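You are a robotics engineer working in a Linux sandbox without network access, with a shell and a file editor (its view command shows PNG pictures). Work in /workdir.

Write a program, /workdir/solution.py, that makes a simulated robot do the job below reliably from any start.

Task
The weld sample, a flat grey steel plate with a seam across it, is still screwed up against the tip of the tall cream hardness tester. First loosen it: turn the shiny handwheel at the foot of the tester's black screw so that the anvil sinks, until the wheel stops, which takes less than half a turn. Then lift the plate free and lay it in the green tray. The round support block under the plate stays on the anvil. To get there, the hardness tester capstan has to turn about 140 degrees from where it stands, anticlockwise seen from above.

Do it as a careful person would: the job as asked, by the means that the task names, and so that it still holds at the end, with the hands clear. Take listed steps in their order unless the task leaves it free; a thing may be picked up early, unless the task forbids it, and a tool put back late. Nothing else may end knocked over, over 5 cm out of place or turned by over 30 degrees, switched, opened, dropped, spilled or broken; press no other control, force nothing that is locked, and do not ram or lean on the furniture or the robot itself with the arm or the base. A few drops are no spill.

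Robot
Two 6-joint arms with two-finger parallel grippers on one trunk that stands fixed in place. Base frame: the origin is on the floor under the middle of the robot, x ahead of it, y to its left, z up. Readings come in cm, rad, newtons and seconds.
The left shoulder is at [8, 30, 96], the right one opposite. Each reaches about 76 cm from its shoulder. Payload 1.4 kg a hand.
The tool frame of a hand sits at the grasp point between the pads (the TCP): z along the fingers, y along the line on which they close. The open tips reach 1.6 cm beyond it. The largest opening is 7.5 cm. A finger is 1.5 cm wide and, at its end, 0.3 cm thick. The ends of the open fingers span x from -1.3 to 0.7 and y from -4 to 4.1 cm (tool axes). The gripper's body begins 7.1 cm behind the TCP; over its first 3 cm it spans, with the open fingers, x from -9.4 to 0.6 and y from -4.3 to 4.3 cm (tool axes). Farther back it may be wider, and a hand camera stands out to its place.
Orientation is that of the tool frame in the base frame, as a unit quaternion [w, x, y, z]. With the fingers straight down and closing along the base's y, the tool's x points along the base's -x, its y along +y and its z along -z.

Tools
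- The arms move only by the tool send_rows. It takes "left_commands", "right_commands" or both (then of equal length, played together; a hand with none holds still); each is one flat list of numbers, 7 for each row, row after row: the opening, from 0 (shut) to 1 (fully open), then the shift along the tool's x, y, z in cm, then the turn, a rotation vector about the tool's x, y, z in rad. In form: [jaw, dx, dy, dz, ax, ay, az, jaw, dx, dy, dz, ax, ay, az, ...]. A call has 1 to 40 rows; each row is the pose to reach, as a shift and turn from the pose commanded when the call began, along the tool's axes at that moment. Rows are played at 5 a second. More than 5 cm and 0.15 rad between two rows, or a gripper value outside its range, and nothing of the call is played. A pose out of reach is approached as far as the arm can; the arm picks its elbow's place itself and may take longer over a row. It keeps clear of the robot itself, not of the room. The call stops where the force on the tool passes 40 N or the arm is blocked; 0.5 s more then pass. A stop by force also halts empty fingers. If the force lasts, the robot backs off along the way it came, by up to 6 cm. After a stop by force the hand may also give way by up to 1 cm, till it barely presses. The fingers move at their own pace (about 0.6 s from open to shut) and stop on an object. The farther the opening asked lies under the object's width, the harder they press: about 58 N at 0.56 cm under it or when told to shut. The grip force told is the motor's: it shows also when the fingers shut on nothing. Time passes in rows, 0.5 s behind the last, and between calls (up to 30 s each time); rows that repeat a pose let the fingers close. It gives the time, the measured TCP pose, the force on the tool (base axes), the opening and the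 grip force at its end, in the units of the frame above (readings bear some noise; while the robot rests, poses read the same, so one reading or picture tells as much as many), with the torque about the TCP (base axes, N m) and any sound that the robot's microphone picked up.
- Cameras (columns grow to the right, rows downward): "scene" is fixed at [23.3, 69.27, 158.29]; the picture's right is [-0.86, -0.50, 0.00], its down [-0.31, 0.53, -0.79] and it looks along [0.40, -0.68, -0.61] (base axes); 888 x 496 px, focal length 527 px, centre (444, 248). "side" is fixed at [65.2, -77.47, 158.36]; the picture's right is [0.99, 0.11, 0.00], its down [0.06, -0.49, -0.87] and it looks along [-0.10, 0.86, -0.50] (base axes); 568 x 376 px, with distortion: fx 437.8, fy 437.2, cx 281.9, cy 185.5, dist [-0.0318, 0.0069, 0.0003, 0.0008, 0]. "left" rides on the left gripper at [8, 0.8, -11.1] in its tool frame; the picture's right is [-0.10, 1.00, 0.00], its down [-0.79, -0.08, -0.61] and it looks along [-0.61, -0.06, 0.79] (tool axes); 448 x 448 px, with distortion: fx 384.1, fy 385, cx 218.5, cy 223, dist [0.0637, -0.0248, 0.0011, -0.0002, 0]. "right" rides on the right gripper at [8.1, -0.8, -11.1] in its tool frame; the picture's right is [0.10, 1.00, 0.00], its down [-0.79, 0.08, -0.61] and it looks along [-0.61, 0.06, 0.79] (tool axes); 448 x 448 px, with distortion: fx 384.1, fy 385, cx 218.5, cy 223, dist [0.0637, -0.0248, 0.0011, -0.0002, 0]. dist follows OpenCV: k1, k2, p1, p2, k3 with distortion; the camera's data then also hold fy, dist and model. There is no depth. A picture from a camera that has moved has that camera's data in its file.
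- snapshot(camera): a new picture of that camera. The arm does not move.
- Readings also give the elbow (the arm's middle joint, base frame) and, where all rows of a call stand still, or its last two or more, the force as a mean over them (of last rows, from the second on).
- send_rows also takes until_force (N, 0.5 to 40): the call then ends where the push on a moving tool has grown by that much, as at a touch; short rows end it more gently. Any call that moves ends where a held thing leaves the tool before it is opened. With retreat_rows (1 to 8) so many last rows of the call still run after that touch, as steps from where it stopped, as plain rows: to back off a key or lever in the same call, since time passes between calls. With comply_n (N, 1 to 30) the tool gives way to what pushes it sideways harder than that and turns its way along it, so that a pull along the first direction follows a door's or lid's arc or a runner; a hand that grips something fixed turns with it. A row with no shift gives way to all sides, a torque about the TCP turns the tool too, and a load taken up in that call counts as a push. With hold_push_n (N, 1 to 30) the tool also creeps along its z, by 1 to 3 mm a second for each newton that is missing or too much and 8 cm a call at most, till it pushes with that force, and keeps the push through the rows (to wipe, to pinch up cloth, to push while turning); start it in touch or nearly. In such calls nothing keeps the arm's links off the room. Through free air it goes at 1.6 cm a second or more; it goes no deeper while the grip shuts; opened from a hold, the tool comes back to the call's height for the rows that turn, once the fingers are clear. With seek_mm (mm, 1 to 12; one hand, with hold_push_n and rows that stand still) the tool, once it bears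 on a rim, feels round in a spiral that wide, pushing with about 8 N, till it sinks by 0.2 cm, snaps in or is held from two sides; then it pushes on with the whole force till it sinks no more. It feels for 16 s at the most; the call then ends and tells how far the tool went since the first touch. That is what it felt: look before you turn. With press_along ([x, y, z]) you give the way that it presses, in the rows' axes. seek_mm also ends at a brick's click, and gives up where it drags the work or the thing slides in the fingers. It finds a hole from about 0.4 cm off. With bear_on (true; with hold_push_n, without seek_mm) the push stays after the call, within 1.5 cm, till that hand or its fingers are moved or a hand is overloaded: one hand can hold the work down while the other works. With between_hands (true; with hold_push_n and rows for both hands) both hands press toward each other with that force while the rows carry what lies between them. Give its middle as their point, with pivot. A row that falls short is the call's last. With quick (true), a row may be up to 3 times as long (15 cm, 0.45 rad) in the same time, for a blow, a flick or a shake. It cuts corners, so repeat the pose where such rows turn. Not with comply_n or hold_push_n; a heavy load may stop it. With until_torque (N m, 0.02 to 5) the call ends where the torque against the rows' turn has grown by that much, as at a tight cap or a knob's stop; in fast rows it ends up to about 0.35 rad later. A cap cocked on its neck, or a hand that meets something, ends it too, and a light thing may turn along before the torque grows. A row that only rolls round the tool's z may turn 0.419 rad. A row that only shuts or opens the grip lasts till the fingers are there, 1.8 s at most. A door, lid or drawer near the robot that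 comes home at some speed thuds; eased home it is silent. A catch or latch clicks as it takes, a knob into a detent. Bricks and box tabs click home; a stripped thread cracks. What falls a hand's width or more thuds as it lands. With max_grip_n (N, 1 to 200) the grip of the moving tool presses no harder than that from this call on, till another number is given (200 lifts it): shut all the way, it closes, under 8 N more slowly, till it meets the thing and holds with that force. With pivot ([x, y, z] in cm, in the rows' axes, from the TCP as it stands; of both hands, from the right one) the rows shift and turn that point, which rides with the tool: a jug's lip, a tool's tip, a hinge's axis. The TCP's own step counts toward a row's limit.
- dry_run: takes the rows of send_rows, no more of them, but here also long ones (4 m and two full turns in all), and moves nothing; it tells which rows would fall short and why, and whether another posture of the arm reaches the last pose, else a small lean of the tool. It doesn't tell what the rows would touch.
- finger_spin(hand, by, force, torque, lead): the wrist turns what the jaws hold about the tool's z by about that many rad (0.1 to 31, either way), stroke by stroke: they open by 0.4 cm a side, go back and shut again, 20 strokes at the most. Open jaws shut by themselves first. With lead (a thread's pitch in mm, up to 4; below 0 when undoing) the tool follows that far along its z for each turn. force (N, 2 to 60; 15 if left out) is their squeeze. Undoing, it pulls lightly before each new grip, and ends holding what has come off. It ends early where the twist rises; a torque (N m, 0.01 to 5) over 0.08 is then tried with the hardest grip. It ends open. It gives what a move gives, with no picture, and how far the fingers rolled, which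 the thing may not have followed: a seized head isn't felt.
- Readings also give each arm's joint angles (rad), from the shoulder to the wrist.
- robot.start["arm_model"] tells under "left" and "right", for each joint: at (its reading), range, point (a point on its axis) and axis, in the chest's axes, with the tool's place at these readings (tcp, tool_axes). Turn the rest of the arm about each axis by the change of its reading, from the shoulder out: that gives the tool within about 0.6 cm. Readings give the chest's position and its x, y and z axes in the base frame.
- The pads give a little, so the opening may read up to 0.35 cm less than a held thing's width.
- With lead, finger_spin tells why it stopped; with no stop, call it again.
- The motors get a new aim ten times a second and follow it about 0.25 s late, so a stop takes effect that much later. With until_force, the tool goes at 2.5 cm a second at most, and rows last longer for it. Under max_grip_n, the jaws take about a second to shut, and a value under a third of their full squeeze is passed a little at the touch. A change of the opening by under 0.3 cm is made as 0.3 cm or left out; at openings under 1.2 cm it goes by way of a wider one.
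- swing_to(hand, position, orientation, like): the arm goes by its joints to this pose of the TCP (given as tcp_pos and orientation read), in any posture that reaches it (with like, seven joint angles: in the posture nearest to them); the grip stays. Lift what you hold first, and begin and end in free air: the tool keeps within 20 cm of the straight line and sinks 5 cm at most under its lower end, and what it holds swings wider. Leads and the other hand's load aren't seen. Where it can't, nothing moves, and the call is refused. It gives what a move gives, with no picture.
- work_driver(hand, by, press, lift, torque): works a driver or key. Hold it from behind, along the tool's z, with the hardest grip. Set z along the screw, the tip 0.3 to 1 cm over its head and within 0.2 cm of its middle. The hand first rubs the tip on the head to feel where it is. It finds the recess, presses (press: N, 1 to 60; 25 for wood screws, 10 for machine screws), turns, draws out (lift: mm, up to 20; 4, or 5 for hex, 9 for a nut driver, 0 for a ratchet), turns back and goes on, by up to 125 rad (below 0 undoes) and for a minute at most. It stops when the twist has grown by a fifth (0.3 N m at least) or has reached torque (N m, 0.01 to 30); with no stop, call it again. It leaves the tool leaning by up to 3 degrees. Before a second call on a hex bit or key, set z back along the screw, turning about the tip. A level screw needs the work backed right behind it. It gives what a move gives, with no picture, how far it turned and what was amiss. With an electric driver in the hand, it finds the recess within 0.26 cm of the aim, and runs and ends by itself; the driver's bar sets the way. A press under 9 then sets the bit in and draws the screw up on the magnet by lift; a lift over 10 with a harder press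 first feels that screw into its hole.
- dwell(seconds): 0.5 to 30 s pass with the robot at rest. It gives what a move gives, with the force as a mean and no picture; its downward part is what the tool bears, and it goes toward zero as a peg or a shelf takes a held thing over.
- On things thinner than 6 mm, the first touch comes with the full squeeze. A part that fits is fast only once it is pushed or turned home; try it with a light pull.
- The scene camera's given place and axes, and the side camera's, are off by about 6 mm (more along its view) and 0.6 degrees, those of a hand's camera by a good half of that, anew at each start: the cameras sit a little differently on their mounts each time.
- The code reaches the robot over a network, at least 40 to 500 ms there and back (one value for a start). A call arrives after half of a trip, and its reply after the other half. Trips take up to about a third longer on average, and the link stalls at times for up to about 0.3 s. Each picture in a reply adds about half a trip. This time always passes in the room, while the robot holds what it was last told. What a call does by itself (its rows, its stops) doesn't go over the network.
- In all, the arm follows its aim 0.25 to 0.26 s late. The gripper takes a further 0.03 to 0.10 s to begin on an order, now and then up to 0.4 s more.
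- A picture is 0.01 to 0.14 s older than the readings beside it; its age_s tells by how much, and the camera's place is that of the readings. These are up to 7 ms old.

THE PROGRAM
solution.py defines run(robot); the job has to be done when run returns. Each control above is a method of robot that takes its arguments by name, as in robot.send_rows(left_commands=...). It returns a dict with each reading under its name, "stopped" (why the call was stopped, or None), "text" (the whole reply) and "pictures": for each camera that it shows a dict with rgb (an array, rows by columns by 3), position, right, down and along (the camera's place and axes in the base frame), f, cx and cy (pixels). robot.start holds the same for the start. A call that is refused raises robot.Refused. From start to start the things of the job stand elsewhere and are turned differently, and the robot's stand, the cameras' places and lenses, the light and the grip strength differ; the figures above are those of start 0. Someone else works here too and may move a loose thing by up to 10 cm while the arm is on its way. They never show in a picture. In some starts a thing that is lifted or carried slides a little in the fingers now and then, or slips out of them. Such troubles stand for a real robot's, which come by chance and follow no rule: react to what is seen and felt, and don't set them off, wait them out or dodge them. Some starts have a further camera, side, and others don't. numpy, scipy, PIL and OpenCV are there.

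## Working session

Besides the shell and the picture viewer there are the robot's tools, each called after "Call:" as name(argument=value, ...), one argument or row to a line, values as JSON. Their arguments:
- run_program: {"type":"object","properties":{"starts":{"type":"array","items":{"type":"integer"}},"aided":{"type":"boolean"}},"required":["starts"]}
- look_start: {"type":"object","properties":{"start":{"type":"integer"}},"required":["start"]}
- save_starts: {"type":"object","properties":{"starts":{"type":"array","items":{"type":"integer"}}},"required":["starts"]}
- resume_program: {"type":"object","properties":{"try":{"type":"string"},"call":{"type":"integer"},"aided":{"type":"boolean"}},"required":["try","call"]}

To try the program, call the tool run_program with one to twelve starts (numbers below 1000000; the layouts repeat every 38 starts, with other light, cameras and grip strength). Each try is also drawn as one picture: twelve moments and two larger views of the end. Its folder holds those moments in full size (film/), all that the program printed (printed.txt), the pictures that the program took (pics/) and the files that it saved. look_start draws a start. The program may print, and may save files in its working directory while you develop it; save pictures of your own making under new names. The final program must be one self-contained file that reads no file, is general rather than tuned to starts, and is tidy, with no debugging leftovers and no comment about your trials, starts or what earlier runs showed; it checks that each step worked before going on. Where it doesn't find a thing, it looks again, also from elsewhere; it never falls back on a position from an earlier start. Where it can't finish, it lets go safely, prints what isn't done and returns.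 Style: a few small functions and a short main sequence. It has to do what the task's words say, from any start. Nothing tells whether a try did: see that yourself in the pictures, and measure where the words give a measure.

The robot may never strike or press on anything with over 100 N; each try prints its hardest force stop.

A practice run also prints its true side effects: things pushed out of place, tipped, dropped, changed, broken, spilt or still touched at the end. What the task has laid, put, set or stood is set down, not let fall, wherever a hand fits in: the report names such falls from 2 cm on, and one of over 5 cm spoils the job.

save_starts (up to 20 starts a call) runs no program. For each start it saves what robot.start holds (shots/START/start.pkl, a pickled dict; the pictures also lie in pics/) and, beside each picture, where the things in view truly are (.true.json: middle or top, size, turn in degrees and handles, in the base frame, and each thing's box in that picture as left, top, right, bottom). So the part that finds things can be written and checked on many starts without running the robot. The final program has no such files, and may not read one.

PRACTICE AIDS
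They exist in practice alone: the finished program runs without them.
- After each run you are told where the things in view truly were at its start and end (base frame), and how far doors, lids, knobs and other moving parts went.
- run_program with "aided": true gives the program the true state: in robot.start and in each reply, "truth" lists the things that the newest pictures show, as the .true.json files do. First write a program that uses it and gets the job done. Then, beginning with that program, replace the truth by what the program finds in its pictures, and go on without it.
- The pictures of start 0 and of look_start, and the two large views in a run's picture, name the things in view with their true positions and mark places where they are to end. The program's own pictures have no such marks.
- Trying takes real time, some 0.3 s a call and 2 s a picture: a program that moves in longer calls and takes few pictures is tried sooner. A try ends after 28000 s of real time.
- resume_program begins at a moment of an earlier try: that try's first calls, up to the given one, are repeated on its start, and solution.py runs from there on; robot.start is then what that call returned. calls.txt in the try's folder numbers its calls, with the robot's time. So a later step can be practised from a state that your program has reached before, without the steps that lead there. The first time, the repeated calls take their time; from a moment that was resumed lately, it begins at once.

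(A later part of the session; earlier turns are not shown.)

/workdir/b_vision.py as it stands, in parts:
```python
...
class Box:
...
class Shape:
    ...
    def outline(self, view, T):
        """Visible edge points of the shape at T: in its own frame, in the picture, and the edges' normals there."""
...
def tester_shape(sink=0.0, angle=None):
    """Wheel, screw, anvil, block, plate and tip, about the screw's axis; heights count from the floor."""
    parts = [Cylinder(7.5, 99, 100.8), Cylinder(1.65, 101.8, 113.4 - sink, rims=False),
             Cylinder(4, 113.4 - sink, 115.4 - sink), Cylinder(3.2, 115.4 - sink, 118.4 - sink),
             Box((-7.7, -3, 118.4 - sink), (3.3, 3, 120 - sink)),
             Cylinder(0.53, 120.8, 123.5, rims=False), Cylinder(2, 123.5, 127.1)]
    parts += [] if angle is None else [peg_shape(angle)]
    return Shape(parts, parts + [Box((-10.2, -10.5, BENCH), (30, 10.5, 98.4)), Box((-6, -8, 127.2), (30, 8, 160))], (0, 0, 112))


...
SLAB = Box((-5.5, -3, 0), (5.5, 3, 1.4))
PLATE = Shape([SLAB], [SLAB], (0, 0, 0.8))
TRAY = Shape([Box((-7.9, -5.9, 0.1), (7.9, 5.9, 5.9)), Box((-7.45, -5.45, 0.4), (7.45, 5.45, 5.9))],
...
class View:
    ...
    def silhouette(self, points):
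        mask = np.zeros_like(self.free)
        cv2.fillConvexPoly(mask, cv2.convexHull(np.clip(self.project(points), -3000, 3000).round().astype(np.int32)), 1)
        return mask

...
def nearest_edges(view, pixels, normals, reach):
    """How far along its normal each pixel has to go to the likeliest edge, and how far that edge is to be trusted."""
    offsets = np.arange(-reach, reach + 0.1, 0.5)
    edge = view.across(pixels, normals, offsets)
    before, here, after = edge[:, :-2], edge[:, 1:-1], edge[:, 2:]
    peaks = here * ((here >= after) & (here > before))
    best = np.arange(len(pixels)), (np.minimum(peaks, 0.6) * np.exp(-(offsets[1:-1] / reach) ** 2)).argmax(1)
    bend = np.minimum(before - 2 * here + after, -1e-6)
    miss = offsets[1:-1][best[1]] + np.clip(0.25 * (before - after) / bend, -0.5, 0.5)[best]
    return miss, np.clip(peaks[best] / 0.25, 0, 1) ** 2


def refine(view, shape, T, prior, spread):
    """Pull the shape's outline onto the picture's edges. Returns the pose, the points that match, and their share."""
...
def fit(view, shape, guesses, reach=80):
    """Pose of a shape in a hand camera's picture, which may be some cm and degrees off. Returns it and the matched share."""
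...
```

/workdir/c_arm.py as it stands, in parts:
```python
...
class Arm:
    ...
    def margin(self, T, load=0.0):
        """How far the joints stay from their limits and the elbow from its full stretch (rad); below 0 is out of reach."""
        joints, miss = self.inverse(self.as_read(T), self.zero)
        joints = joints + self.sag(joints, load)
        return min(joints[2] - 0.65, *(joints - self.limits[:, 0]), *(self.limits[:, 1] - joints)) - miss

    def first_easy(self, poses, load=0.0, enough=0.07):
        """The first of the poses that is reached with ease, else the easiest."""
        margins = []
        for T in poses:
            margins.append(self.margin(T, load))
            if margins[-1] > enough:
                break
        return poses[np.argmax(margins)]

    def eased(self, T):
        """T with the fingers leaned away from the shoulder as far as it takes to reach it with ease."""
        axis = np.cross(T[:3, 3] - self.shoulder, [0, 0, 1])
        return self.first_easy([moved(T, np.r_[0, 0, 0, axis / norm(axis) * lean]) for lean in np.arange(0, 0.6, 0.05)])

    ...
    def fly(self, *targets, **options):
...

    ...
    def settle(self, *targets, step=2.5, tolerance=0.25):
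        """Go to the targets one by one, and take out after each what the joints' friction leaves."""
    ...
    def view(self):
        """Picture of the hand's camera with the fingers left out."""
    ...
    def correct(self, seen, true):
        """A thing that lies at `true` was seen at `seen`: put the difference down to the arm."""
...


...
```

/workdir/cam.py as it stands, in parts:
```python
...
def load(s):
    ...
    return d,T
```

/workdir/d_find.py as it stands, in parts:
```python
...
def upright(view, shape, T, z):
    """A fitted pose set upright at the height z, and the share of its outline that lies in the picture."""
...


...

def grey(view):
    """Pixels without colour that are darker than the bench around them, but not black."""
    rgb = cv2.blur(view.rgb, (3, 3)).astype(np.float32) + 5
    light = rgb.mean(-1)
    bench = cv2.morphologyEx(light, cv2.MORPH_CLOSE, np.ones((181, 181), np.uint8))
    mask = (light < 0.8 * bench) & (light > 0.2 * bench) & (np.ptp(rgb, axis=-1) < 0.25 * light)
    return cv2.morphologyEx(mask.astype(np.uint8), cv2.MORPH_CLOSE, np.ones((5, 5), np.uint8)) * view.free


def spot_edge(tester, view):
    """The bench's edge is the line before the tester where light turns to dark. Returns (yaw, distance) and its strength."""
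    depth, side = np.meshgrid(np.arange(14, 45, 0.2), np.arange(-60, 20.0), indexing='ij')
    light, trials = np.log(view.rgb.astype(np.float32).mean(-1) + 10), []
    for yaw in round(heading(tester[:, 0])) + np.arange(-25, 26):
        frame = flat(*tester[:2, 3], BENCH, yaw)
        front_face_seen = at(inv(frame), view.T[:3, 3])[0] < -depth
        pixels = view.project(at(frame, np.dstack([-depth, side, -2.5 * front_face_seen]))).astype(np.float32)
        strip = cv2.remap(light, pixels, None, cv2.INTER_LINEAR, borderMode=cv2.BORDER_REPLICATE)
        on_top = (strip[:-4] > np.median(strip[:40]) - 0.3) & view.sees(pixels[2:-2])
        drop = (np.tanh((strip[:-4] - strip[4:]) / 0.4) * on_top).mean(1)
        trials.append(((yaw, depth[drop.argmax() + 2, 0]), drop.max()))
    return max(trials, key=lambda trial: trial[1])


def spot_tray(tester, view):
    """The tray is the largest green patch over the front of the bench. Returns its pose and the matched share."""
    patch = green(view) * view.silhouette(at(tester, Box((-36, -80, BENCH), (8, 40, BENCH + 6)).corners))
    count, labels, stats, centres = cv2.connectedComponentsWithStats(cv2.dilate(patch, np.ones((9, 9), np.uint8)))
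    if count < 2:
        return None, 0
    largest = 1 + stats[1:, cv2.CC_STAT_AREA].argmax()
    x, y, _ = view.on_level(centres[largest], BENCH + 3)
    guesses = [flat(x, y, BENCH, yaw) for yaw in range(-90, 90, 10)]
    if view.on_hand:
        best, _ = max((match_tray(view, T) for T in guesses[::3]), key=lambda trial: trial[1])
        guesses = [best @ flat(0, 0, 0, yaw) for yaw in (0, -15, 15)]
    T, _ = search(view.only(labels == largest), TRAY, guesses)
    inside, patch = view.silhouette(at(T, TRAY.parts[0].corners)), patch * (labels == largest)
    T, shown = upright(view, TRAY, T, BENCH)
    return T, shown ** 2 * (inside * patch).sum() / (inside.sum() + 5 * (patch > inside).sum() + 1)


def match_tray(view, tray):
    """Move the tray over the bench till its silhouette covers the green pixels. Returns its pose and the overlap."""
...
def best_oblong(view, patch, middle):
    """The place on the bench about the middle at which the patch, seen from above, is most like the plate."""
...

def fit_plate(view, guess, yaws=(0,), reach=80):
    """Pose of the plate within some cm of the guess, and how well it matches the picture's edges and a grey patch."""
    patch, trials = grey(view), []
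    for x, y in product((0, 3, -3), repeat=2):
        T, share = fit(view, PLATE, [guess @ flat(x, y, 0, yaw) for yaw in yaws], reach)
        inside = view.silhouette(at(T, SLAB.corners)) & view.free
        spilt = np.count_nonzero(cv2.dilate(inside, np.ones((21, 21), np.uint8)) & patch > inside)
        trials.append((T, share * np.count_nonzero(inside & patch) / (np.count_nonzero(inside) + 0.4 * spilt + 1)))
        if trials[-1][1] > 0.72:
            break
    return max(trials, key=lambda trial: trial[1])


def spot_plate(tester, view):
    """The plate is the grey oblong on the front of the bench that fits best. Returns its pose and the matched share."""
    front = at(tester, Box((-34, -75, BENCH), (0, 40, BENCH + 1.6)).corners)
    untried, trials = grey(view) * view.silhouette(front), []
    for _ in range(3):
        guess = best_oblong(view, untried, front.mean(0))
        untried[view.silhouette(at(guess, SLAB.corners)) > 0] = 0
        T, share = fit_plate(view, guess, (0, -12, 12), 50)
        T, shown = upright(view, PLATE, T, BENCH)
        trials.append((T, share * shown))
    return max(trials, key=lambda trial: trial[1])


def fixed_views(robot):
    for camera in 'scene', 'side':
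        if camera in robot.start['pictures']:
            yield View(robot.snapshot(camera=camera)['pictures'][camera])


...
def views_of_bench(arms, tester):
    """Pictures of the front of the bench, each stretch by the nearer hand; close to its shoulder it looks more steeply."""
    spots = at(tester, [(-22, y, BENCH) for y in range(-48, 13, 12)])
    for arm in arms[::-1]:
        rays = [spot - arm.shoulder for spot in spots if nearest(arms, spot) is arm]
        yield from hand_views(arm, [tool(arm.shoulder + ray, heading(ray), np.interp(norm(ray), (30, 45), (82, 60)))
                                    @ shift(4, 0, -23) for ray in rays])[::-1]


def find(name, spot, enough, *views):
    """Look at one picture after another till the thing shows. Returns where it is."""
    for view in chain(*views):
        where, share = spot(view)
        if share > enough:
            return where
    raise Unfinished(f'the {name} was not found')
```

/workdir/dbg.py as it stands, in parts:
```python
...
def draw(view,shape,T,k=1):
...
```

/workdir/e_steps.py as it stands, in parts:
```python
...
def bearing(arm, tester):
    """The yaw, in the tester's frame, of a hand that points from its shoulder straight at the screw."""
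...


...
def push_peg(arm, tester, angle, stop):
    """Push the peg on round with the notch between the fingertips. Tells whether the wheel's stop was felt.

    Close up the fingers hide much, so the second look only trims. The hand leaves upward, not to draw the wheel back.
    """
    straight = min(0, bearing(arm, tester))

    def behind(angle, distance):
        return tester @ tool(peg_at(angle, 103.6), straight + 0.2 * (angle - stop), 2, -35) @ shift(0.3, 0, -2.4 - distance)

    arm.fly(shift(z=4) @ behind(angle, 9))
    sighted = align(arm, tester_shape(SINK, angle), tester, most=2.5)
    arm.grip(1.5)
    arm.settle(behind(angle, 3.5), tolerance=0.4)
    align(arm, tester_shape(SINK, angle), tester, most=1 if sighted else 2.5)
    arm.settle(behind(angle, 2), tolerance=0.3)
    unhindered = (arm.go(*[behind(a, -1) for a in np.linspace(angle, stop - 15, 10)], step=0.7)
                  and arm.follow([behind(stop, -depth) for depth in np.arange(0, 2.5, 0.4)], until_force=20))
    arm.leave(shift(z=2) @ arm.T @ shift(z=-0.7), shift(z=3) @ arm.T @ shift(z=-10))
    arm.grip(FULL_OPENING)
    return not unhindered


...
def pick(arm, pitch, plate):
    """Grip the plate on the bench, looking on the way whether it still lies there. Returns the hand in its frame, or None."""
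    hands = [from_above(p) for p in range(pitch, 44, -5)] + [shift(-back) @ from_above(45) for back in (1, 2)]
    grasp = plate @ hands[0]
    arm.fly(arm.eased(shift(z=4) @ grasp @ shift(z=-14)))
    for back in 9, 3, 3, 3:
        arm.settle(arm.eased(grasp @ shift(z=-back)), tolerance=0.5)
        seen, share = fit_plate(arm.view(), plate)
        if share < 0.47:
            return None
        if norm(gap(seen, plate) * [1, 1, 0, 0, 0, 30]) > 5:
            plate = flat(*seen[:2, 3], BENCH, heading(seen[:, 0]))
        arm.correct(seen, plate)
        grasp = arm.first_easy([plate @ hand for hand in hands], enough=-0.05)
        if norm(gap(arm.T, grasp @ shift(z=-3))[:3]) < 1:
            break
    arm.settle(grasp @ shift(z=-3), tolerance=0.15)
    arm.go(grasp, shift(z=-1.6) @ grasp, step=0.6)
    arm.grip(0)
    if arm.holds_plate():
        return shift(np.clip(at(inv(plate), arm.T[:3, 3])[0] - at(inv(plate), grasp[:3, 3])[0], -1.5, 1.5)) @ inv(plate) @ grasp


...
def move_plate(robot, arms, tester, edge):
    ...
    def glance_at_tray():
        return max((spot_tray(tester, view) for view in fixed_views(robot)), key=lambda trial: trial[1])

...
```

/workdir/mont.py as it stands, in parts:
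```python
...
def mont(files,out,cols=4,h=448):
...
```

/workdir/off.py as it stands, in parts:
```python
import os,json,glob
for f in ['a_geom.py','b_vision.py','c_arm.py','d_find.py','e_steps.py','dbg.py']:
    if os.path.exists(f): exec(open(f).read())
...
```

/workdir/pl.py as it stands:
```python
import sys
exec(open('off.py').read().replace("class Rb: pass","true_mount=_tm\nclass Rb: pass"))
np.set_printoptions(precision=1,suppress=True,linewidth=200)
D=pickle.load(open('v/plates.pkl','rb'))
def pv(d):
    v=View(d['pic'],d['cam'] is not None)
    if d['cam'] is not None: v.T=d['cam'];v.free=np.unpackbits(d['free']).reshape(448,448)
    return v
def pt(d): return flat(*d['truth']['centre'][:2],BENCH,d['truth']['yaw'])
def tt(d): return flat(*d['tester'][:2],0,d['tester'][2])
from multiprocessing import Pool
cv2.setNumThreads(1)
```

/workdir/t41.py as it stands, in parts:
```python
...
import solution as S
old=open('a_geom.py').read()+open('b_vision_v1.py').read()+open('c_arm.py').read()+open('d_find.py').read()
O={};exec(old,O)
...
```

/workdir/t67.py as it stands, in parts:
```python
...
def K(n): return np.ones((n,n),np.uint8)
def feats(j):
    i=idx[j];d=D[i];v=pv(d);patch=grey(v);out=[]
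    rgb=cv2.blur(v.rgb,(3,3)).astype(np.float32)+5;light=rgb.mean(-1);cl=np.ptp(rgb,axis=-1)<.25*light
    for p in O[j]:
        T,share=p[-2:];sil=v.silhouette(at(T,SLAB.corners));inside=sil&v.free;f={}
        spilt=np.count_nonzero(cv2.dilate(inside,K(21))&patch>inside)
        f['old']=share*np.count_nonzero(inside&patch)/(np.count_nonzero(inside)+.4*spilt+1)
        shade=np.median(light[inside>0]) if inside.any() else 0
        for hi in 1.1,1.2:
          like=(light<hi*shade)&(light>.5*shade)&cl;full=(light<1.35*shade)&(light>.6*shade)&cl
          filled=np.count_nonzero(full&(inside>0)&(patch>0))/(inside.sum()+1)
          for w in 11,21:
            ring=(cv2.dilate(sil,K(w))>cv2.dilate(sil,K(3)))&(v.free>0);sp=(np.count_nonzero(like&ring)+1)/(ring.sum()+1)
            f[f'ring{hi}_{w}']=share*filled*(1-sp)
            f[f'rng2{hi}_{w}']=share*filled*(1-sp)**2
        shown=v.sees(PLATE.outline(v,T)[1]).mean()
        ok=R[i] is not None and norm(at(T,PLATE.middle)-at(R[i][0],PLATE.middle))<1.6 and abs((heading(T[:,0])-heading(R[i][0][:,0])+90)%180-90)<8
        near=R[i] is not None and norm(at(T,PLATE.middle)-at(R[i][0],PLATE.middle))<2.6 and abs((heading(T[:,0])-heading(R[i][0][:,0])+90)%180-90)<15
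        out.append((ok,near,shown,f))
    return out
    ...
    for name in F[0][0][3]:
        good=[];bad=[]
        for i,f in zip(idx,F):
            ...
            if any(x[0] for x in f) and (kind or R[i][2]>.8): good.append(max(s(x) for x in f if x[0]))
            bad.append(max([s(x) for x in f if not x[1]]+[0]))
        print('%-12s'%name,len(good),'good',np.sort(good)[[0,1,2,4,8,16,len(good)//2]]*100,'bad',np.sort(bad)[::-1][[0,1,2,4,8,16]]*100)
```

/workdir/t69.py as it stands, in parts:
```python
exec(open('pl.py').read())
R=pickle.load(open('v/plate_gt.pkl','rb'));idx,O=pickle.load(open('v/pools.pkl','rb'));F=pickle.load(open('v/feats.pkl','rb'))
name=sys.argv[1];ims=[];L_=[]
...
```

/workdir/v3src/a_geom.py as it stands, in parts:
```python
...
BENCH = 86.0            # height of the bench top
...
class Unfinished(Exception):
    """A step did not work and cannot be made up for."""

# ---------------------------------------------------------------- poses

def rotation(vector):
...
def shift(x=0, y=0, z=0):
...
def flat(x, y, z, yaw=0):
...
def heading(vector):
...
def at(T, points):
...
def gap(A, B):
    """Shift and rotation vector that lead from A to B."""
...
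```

View /workdir/m.png

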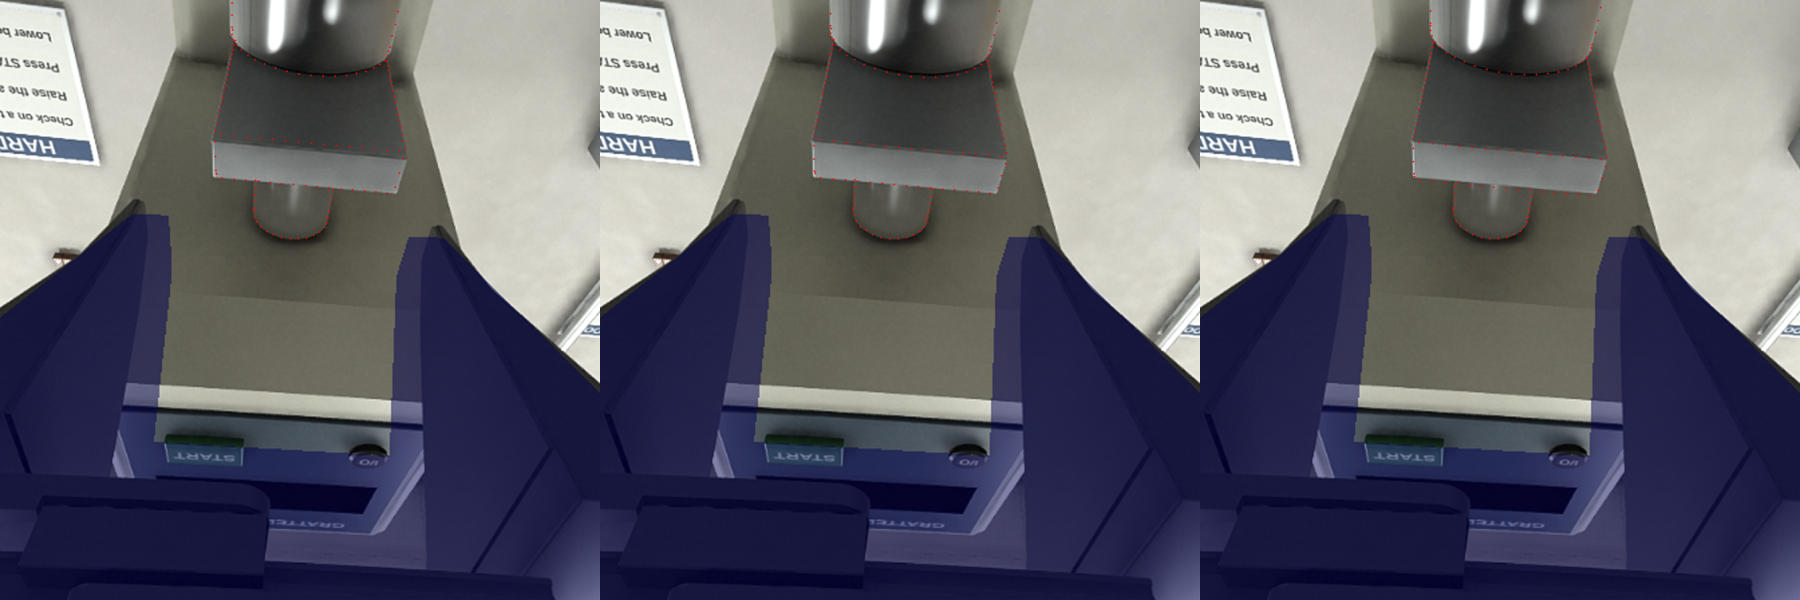

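```bash
cd /workdir && sed -i 's/(3.3, 3, 120 - sink))/(3.3, 3, 119.8 - sink))/; s/PLATE = Shape(\[SLAB\], \[SLAB\], (0, 0, 0.8))/PLATE = Shape([SLAB], [SLAB], (0, 0, 0.7))/' b_vision.py && cat > t72.py <<'EOF'
exec(open('pl.py').read())
R=pickle.load(open('v/plate_gt.pkl','rb'));idx,O=pickle.load(open('v/pools.pkl','rb'))
def job(j):
    i=idx[j];v=pv(D[i]);out=[]
    for p in O[j]:
        g=p[4]@flat(p[2],p[3],0);T,_,s=refine(v,PLATE,p[5],g,[3,3,3,.06,.06,.08]);out.append(p[:5]+(T,s))
    return out
with Pool(2) as p: O2=p.map(job,range(len(idx)),4)
pickle.dump((idx,O),open('v/pools_old.pkl','wb'));pickle.dump((idx,O2),open('v/pools.pkl','wb'))
EOF
export MALLOC_TRIM_THRESHOLD_=1000000000 MALLOC_MMAP_THRESHOLD_=1000000000 OMP_NUM_THREADS=1; time python3 t72.py
python3 - <<'EOF'
s=open('t67.py').read()
a=s.index("        shade=np.median");b=s.index("        shown=v.sees")
s=s[:a]+'''        filled=np.count_nonzero(inside&patch)/(inside.sum()+1)
        for q,hi in (50,1.1),(75,1.05),(75,1.1):
          shade=np.percentile(light[inside>0],q) if inside.any() else 0
          like=(light<hi*shade)&(patch>0)
          ring=(cv2.dilate(sil,K(21))>sil)&(v.free>0);sp=(np.count_nonzero(like&ring)+1)/(ring.sum()+1)
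          f[f'r{q}_{hi}']=share*filled*(1-sp)
          f[f'q{q}_{hi}']=share*filled*(1-sp)**2
'''+s[b:]
s=s.replace("bad.append(max([s(x) for x in f if not x[1]]+[0]))","bad.append(max([s(x) for x in f if not x[1]]+[0]));W.append(bad[-1]>max([s(x) for x in f if x[1]]+[.45]))").replace("good=[];bad=[]","good=[];bad=[];W=[]").replace("[[0,1,2,4,8,16]]*100)","[[0,1,2,4,8,16]]*100,'false wins',sum(W))")
open('t67.py','w').write(s)
EOF
python3 t67.py
```

```text
kind 0
old          69 good [51.  52.3 52.4 54.6 57.6 64.  71.4] bad [69.5 64.8 62.  58.6 57.2 50.4] false wins 3
r50_1.1      69 good [46.  47.6 50.3 51.4 55.  61.7 73.9] bad [65.7 64.4 64.3 61.4 59.6 50.9] false wins 4
q50_1.1      69 good [32.8 36.  36.2 41.9 47.2 58.9 70.4] bad [64.4 64.3 64.  61.4 58.7 48. ] false wins 5
r75_1.05     69 good [46.7 48.5 51.  51.8 55.7 62.  74.4] bad [66.2 64.4 61.4 59.8 57.1 50.8] false wins 3
q75_1.05     69 good [33.4 37.1 37.6 42.2 49.1 60.1 71.6] bad [65.1 64.4 61.4 58.  51.4 46.3] false wins 3
r75_1.1      69 good [45.7 46.3 49.2 49.9 54.7 60.8 73.1] bad [64.4 64.4 61.4 58.3 56.1 49.8] false wins 4
q75_1.1      69 good [32.3 34.3 35.6 41.7 45.3 57.2 70. ] bad [64.4 61.6 61.4 57.7 50.  41.8] false wins 3
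kind 1
old          156 good [28.5 31.8 41.3 52.1 61.5 67.5 82. ] bad [84.8 83.1 82.4 81.  77.4 71.3] false wins 5
r50_1.1      156 good [26.7 31.7 33.6 41.9 49.1 57.1 85.2] bad [76.8 73.4 72.  69.8 66.2 60.5] false wins 3
q50_1.1      156 good [21.9 24.2 24.5 31.4 35.8 45.5 84.2] bad [76.7 69.8 66.2 61.8 57.3 53.5] false wins 3
r75_1.05     156 good [25.7 30.5 31.7 37.2 49.9 55.9 85.3] bad [76.8 74.1 72.1 69.8 66.2 59.6] false wins 2
q75_1.05     156 good [20.  21.9 22.7 31.4 35.  44.6 83.9] bad [76.7 69.8 66.2 61.6 57.5 51.7] false wins 1
r75_1.1      156 good [25.3 29.3 31.3 34.4 47.6 54.7 84.3] bad [76.8 72.9 71.4 69.2 64.3 57.5] false wins 2
q75_1.1      156 good [18.5 19.9 20.9 29.  33.3 41.9 82.2] bad [76.7 69.8 66.  59.  55.2 47.8] false wins 1
real	0m18.156s
user	0m33.950s
sys	0m0.281s
```

```bash
cd /workdir && cat > t73.py <<'EOF'
exec(open('pl.py').read())
R=pickle.load(open('v/plate_gt.pkl','rb'));idx,O=pickle.load(open('v/pools.pkl','rb'));F=pickle.load(open('v/feats.pkl','rb'))
ims=[]
for j,(i,f) in enumerate(zip(idx,F)):
    d=D[i]
    if d['kind']!=1: continue
    f=f[:9];ko=int(np.argmax([x[3]['old'] for x in f]));kr=int(np.argmax([x[3]['r75_1.05'] for x in f]))
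    so,sr=f[ko][3]['old'],f[kr][3]['r75_1.05']
    if (not f[ko][0] and so>.45) or (not f[kr][0] and sr>.42) or (sr<.52 and so>.55):
        v=pv(d);im=draw(v,PLATE,O[j][kr][-2])
        for q in PLATE.outline(v,O[j][ko][-2])[1]: cv2.circle(im,tuple(q.round().astype(int)),1,(0,255,0),-1)
        cv2.putText(im,'%s %d old%.2f ring%.2f j%.0f'%(d['run'][:3]+d['run'][9:],d['n'],so,sr,norm(gap(O[j][kr][-2],d['guess'][0])*[1,1,0,0,0,30])),(5,440),0,.6,(0,255,255),2);ims.append(im)
print(len(ims));mont(ims[:20],'m.png',5,330)
EOF
python3 t73.py
```

```text
10
```

View /workdir/m.png

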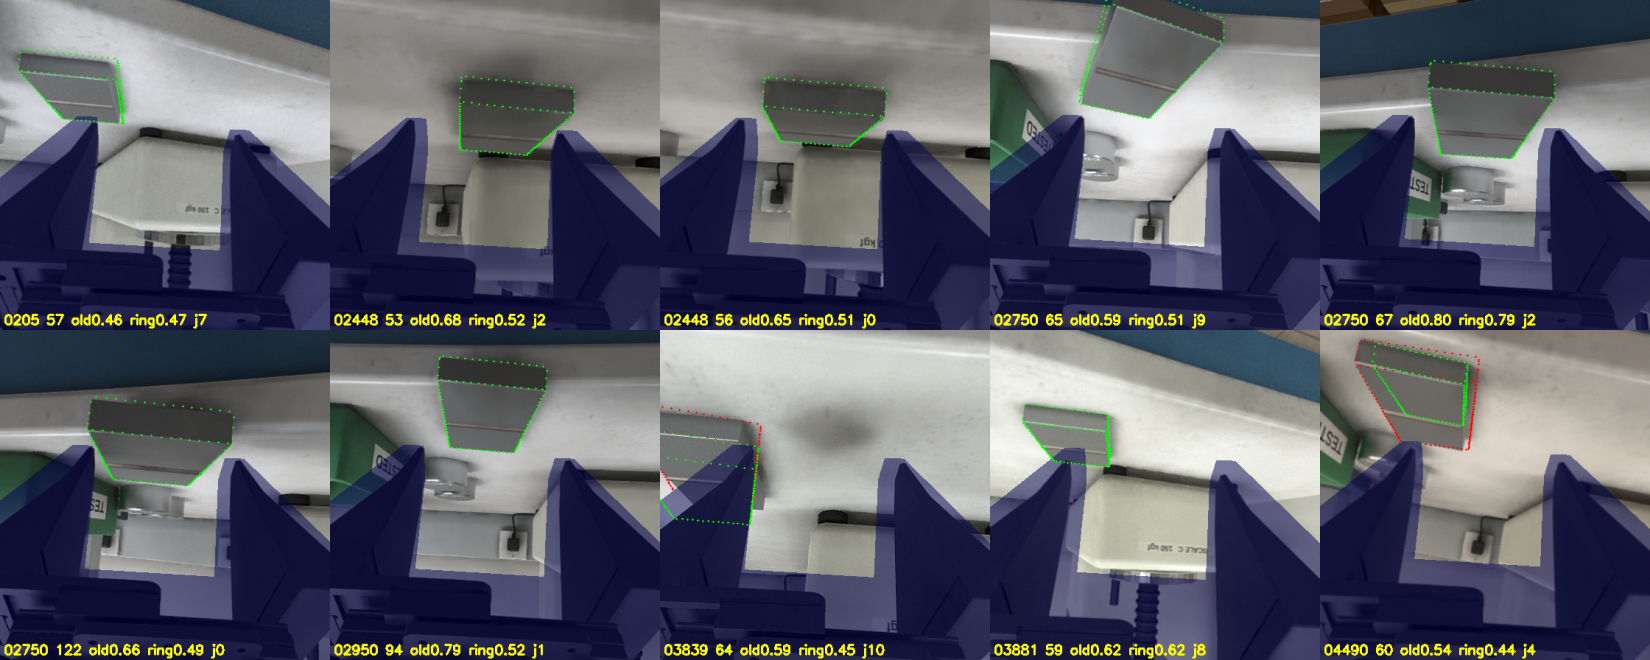

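```bash
cd /workdir && python3 - <<'EOF'
def sub(f,a,b):
    s=open(f).read();assert s.count(a)==1,(f,a,s.count(a));open(f,'w').write(s.replace(a,b))
sub('a_geom.py','''# ---------------------------------------------------------------- poses
''','''def best(trials, enough=np.inf):
    """Of (thing, score) pairs, the first whose score is enough, or else the one with the highest."""
    tried = []
    for trial in trials:
        tried.append(trial)
        if trial[1] > enough:
            break
    return max(tried, key=lambda trial: trial[1])


# ---------------------------------------------------------------- poses
''')
sub('c_arm.py','''        margins = []
        for T in poses:
            margins.append(self.margin(T, load))
            if margins[-1] > enough:
                break
        return poses[np.argmax(margins)]
''','''        return best(((T, self.margin(T, load)) for T in poses), enough)[0]
''')
sub('b_vision.py','''    best = np.arange(len(pixels)), (np.minimum(peaks, 0.6)''','''    chosen = np.arange(len(pixels)), (np.minimum(peaks, 0.6)''')
sub('b_vision.py','''offsets[1:-1][best[1]] + np.clip(0.25 * (before - after) / bend, -0.5, 0.5)[best]
    return miss, np.clip(peaks[best] / 0.25''','''offsets[1:-1][chosen[1]] + np.clip(0.25 * (before - after) / bend, -0.5, 0.5)[chosen]
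    return miss, np.clip(peaks[chosen] / 0.25''')
sub('d_find.py','''def grey(view):
    """Pixels without colour that are darker than the bench around them, but not black."""''','''def grey(view, shade=0.8):
    """Pixels without colour that have less than this share of the bench's light, but are not black."""''')
sub('d_find.py','(light < 0.8 * bench)','(light < shade * bench)')
sub('d_find.py','''drop.max()))
    return max(trials, key=lambda trial: trial[1])''','''drop.max()))
    return best(trials)''')
sub('d_find.py','''        best, _ = max((match_tray(view, T) for T in guesses[::3]), key=lambda trial: trial[1])
        guesses = [best @ flat(0, 0, 0, yaw) for yaw in (0, -15, 15)]''','''        rough, _ = best(match_tray(view, T) for T in guesses[::3])
        guesses = [rough @ flat(0, 0, 0, yaw) for yaw in (0, -15, 15)]''')
s=open('d_find.py').read();a=s.index('def fit_plate');b=s.index('def fixed_views')
s=s[:a]+'''def fit_plate(view, guess, yaws=(0,), reach=80):
    """Pose of the plate within some cm of the guess, and how well it matches the picture's edges and a grey patch."""
    def trial(x, y):
        T, share = fit(view, PLATE, [guess @ flat(x, y, 0, yaw) for yaw in yaws], reach)
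        inside = view.silhouette(at(T, SLAB.corners)) & view.free
        spilt = np.count_nonzero(cv2.dilate(inside, np.ones((21, 21), np.uint8)) & patch > inside)
        return T, share * np.count_nonzero(inside & patch) / (np.count_nonzero(inside) + 0.4 * spilt + 1)

    patch = grey(view)
    return best((trial(x, y) for x, y in product((0, 3, -3), repeat=2)), enough=0.8)


def spot_plate(tester, view):
    """The plate is the grey oblong on the front of the bench that fits best. Returns its pose and the matched share.

    The darker patches come first, as shadows join the lighter ones to the things around.
    """
    def trial(untried):
        guess = best_oblong(view, untried, front.mean(0))
        untried[view.silhouette(at(guess, SLAB.corners)) > 0] = 0
        T, share = fit_plate(view, guess, (0, -12, 12), 50)
        T, shown = upright(view, PLATE, T, BENCH)
        return T, share * shown

    front = at(tester, Box((-34, -75, BENCH), (0, 40, BENCH + 1.6)).corners)
    patches = [grey(view, shade) * view.silhouette(front) for shade in (0.62, 0.8)]
    return best(map(trial, patches * 2), enough=0.62)


'''+s[b:]
open('d_find.py','w').write(s)
sub('d_find.py','''    spots = at(tester, [(-22, y, BENCH) for y in range(-48, 13, 12)])
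    for arm in arms[::-1]:
''','''    for first, arm in product((-48, -42), arms[::-1]):
        spots = at(tester, [(-22, first + y, BENCH) for y in range(0, 61, 12)])
''')
sub('d_find.py','''    for view in chain(*views):
        where, share = spot(view)
        if share > enough:
            return where
    raise Unfinished(f'the {name} was not found')''','''    where, share = best(map(spot, chain(*views)), enough)
    if share <= enough:
        raise Unfinished(f'the {name} was not found')
    return where''')
sub('e_steps.py',"return max((spot_tray(tester, view) for view in fixed_views(robot)), key=lambda trial: trial[1])","return best(spot_tray(tester, view) for view in fixed_views(robot))")
sub('e_steps.py','''    grasp = plate @ hands[0]
    arm.fly(arm.eased(shift(z=4) @ grasp @ shift(z=-14)))
    for back in 9, 3, 3, 3:
        arm.settle(arm.eased(grasp @ shift(z=-back)), tolerance=0.5)
        seen, share = fit_plate(arm.view(), plate)
        if share < 0.47:
            return None
        if norm(gap(seen, plate) * [1, 1, 0, 0, 0, 30]) > 5:
            plate = flat(*seen[:2, 3], BENCH, heading(seen[:, 0]))
        arm.correct(seen, plate)
''','''    grasp, back = plate @ hands[0], 9
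    arm.fly(arm.eased(shift(z=4) @ grasp @ shift(z=-14)))
    for _ in range(5):
        arm.settle(arm.eased(grasp @ shift(z=-back)), tolerance=0.5)
        seen, share = fit_plate(arm.view(), plate)
        if share < 0.47:
            return None
        if norm(gap(seen, plate) * [1, 1, 0, 0, 0, 30]) > 5:
            plate, back = flat(*seen[:2, 3], BENCH, heading(seen[:, 0])), 9
        else:
            arm.correct(seen, plate)
            back = 3
''')
EOF
cat > t74.py <<'EOF'
exec(open('pl.py').read());import time
R=pickle.load(open('v/plate_gt.pkl','rb'))
def job(i):
    d=D[i];t=time.time();T,s=spot_plate(tt(d),pv(d))
    return s,norm(T[:2,3]-d['truth']['centre'][:2]),abs((heading(T[:,0])-d['truth']['yaw']+90)%180-90),time.time()-t
idx=[i for i,d in enumerate(D) if d['kind']==0]
with Pool(2) as p: O=p.map(job,idx,2)
print(len(idx),'time',np.mean([o[3] for o in O]))
n=0
for i,o in zip(idx,O):
    d=D[i];good=o[1]<4 and o[2]<12;n+=good and o[0]>.48
    if not (good and o[0]>.52): print(d['run'],d['n'],'%.2f off %.1f yaw %.0f'%o[:3],'was %.2f'%d['share'],'shown',R[i] and '%.2f'%R[i][2],d['truth']['centre'][2])
print(n)
EOF
export MALLOC_TRIM_THRESHOLD_=1000000000 MALLOC_MMAP_THRESHOLD_=1000000000 OMP_NUM_THREADS=1; time python3 t74.py
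```

```text
108 time 4.678117758697933
020_start10 77 0.20 off 31.6 yaw 69 was 0.49 shown None 86.8
020_start10 75 0.16 off 47.3 yaw 62 was 0.42 shown None 86.8
020_start10 82 0.36 off 22.3 yaw 68 was 0.39 shown 0.17 86.8
020_start2 63 0.41 off 22.9 yaw 2 was 0.44 shown 0.48 86.8
020_start2 72 0.33 off 25.4 yaw 89 was 0.45 shown None 86.8
020_start2 70 0.33 off 23.4 yaw 84 was 0.64 shown None 86.8
020_start2 85 0.44 off 24.3 yaw 2 was 0.51 shown 0.48 86.8
020_start2 119 0.42 off 22.9 yaw 3 was 0.41 shown 0.49 86.8
020_start5 65 0.49 off 1.7 yaw 1 was 0.36 shown 0.75 86.8
020_start5 63 0.17 off 24.0 yaw 73 was 0.51 shown None 86.8
020_start5 70 0.36 off 27.5 yaw 19 was 0.46 shown 0.12 86.8
020_start9 164 0.46 off 0.4 yaw 1 was 0.55 shown 0.71 86.8
022_start14 55 0.28 off 34.9 yaw 15 was 0.33 shown 0.57 86.8
022_start14 53 0.40 off 33.9 yaw 14 was 0.35 shown None 86.8
022_start14 51 0.22 off 49.1 yaw 5 was 0.15 shown None 86.8
023_start0 67 0.33 off 24.0 yaw 88 was 0.33 shown None 86.8
023_start0 65 0.28 off 59.3 yaw 84 was 0.17 shown None 86.8
023_start0 63 0.35 off 58.7 yaw 86 was 0.14 shown None 86.8
023_start0 74 0.21 off 18.0 yaw 86 was 0.20 shown None 86.8
024_start0 108 0.35 off 28.0 yaw 5 was 0.32 shown 0.78 86.8
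024_start0 106 0.23 off 17.9 yaw 26 was 0.24 shown None 86.8
024_start0 104 0.33 off 48.9 yaw 89 was 0.14 shown None 86.8
024_start0 115 0.46 off 0.8 yaw 6 was 0.45 shown 0.71 86.8
041_start60 86 0.38 off 39.5 yaw 66 was 0.21 shown None 86.8
041_start60 84 0.50 off 0.9 yaw 0 was 0.48 shown 0.63 86.8
043_start212 94 0.37 off 41.2 yaw 16 was 0.36 shown 0.20 86.8
043_start212 129 0.41 off 38.8 yaw 62 was 0.36 shown 0.26 86.8
043_start61 74 0.32 off 2.8 yaw 86 was 0.31 shown 0.73 86.8
043_start61 72 0.24 off 3.5 yaw 9 was 0.22 shown 0.32 86.8
043_start61 70 0.25 off 38.8 yaw 0 was 0.27 shown None 86.8
043_start61 68 0.20 off 50.8 yaw 85 was 0.17 shown None 86.8
044_start90 70 0.35 off 7.4 yaw 31 was 0.34 shown 0.57 86.8
044_start90 81 0.43 off 32.1 yaw 88 was 0.41 shown None 86.8
044_start90 79 0.35 off 35.8 yaw 85 was 0.25 shown 0.28 86.8
76
real	4m14.293s
user	8m19.565s
sys	0m0.628s
```

```bash
cd /workdir && python3 - <<'EOF'
def sub(f,a,b):
    s=open(f).read();assert s.count(a)==1,(f,a,s.count(a));open(f,'w').write(s.replace(a,b))
sub('e_steps.py','straight = min(0, bearing(arm, tester))','straight = np.clip(bearing(arm, tester), -22, 0)')
EOF
./build.sh dbg.py noside.py && python3 -c "import solution" && awk 'length>130' a_geom.py b_vision.py c_arm.py d_find.py e_steps.py
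```

```text
(no output)
```

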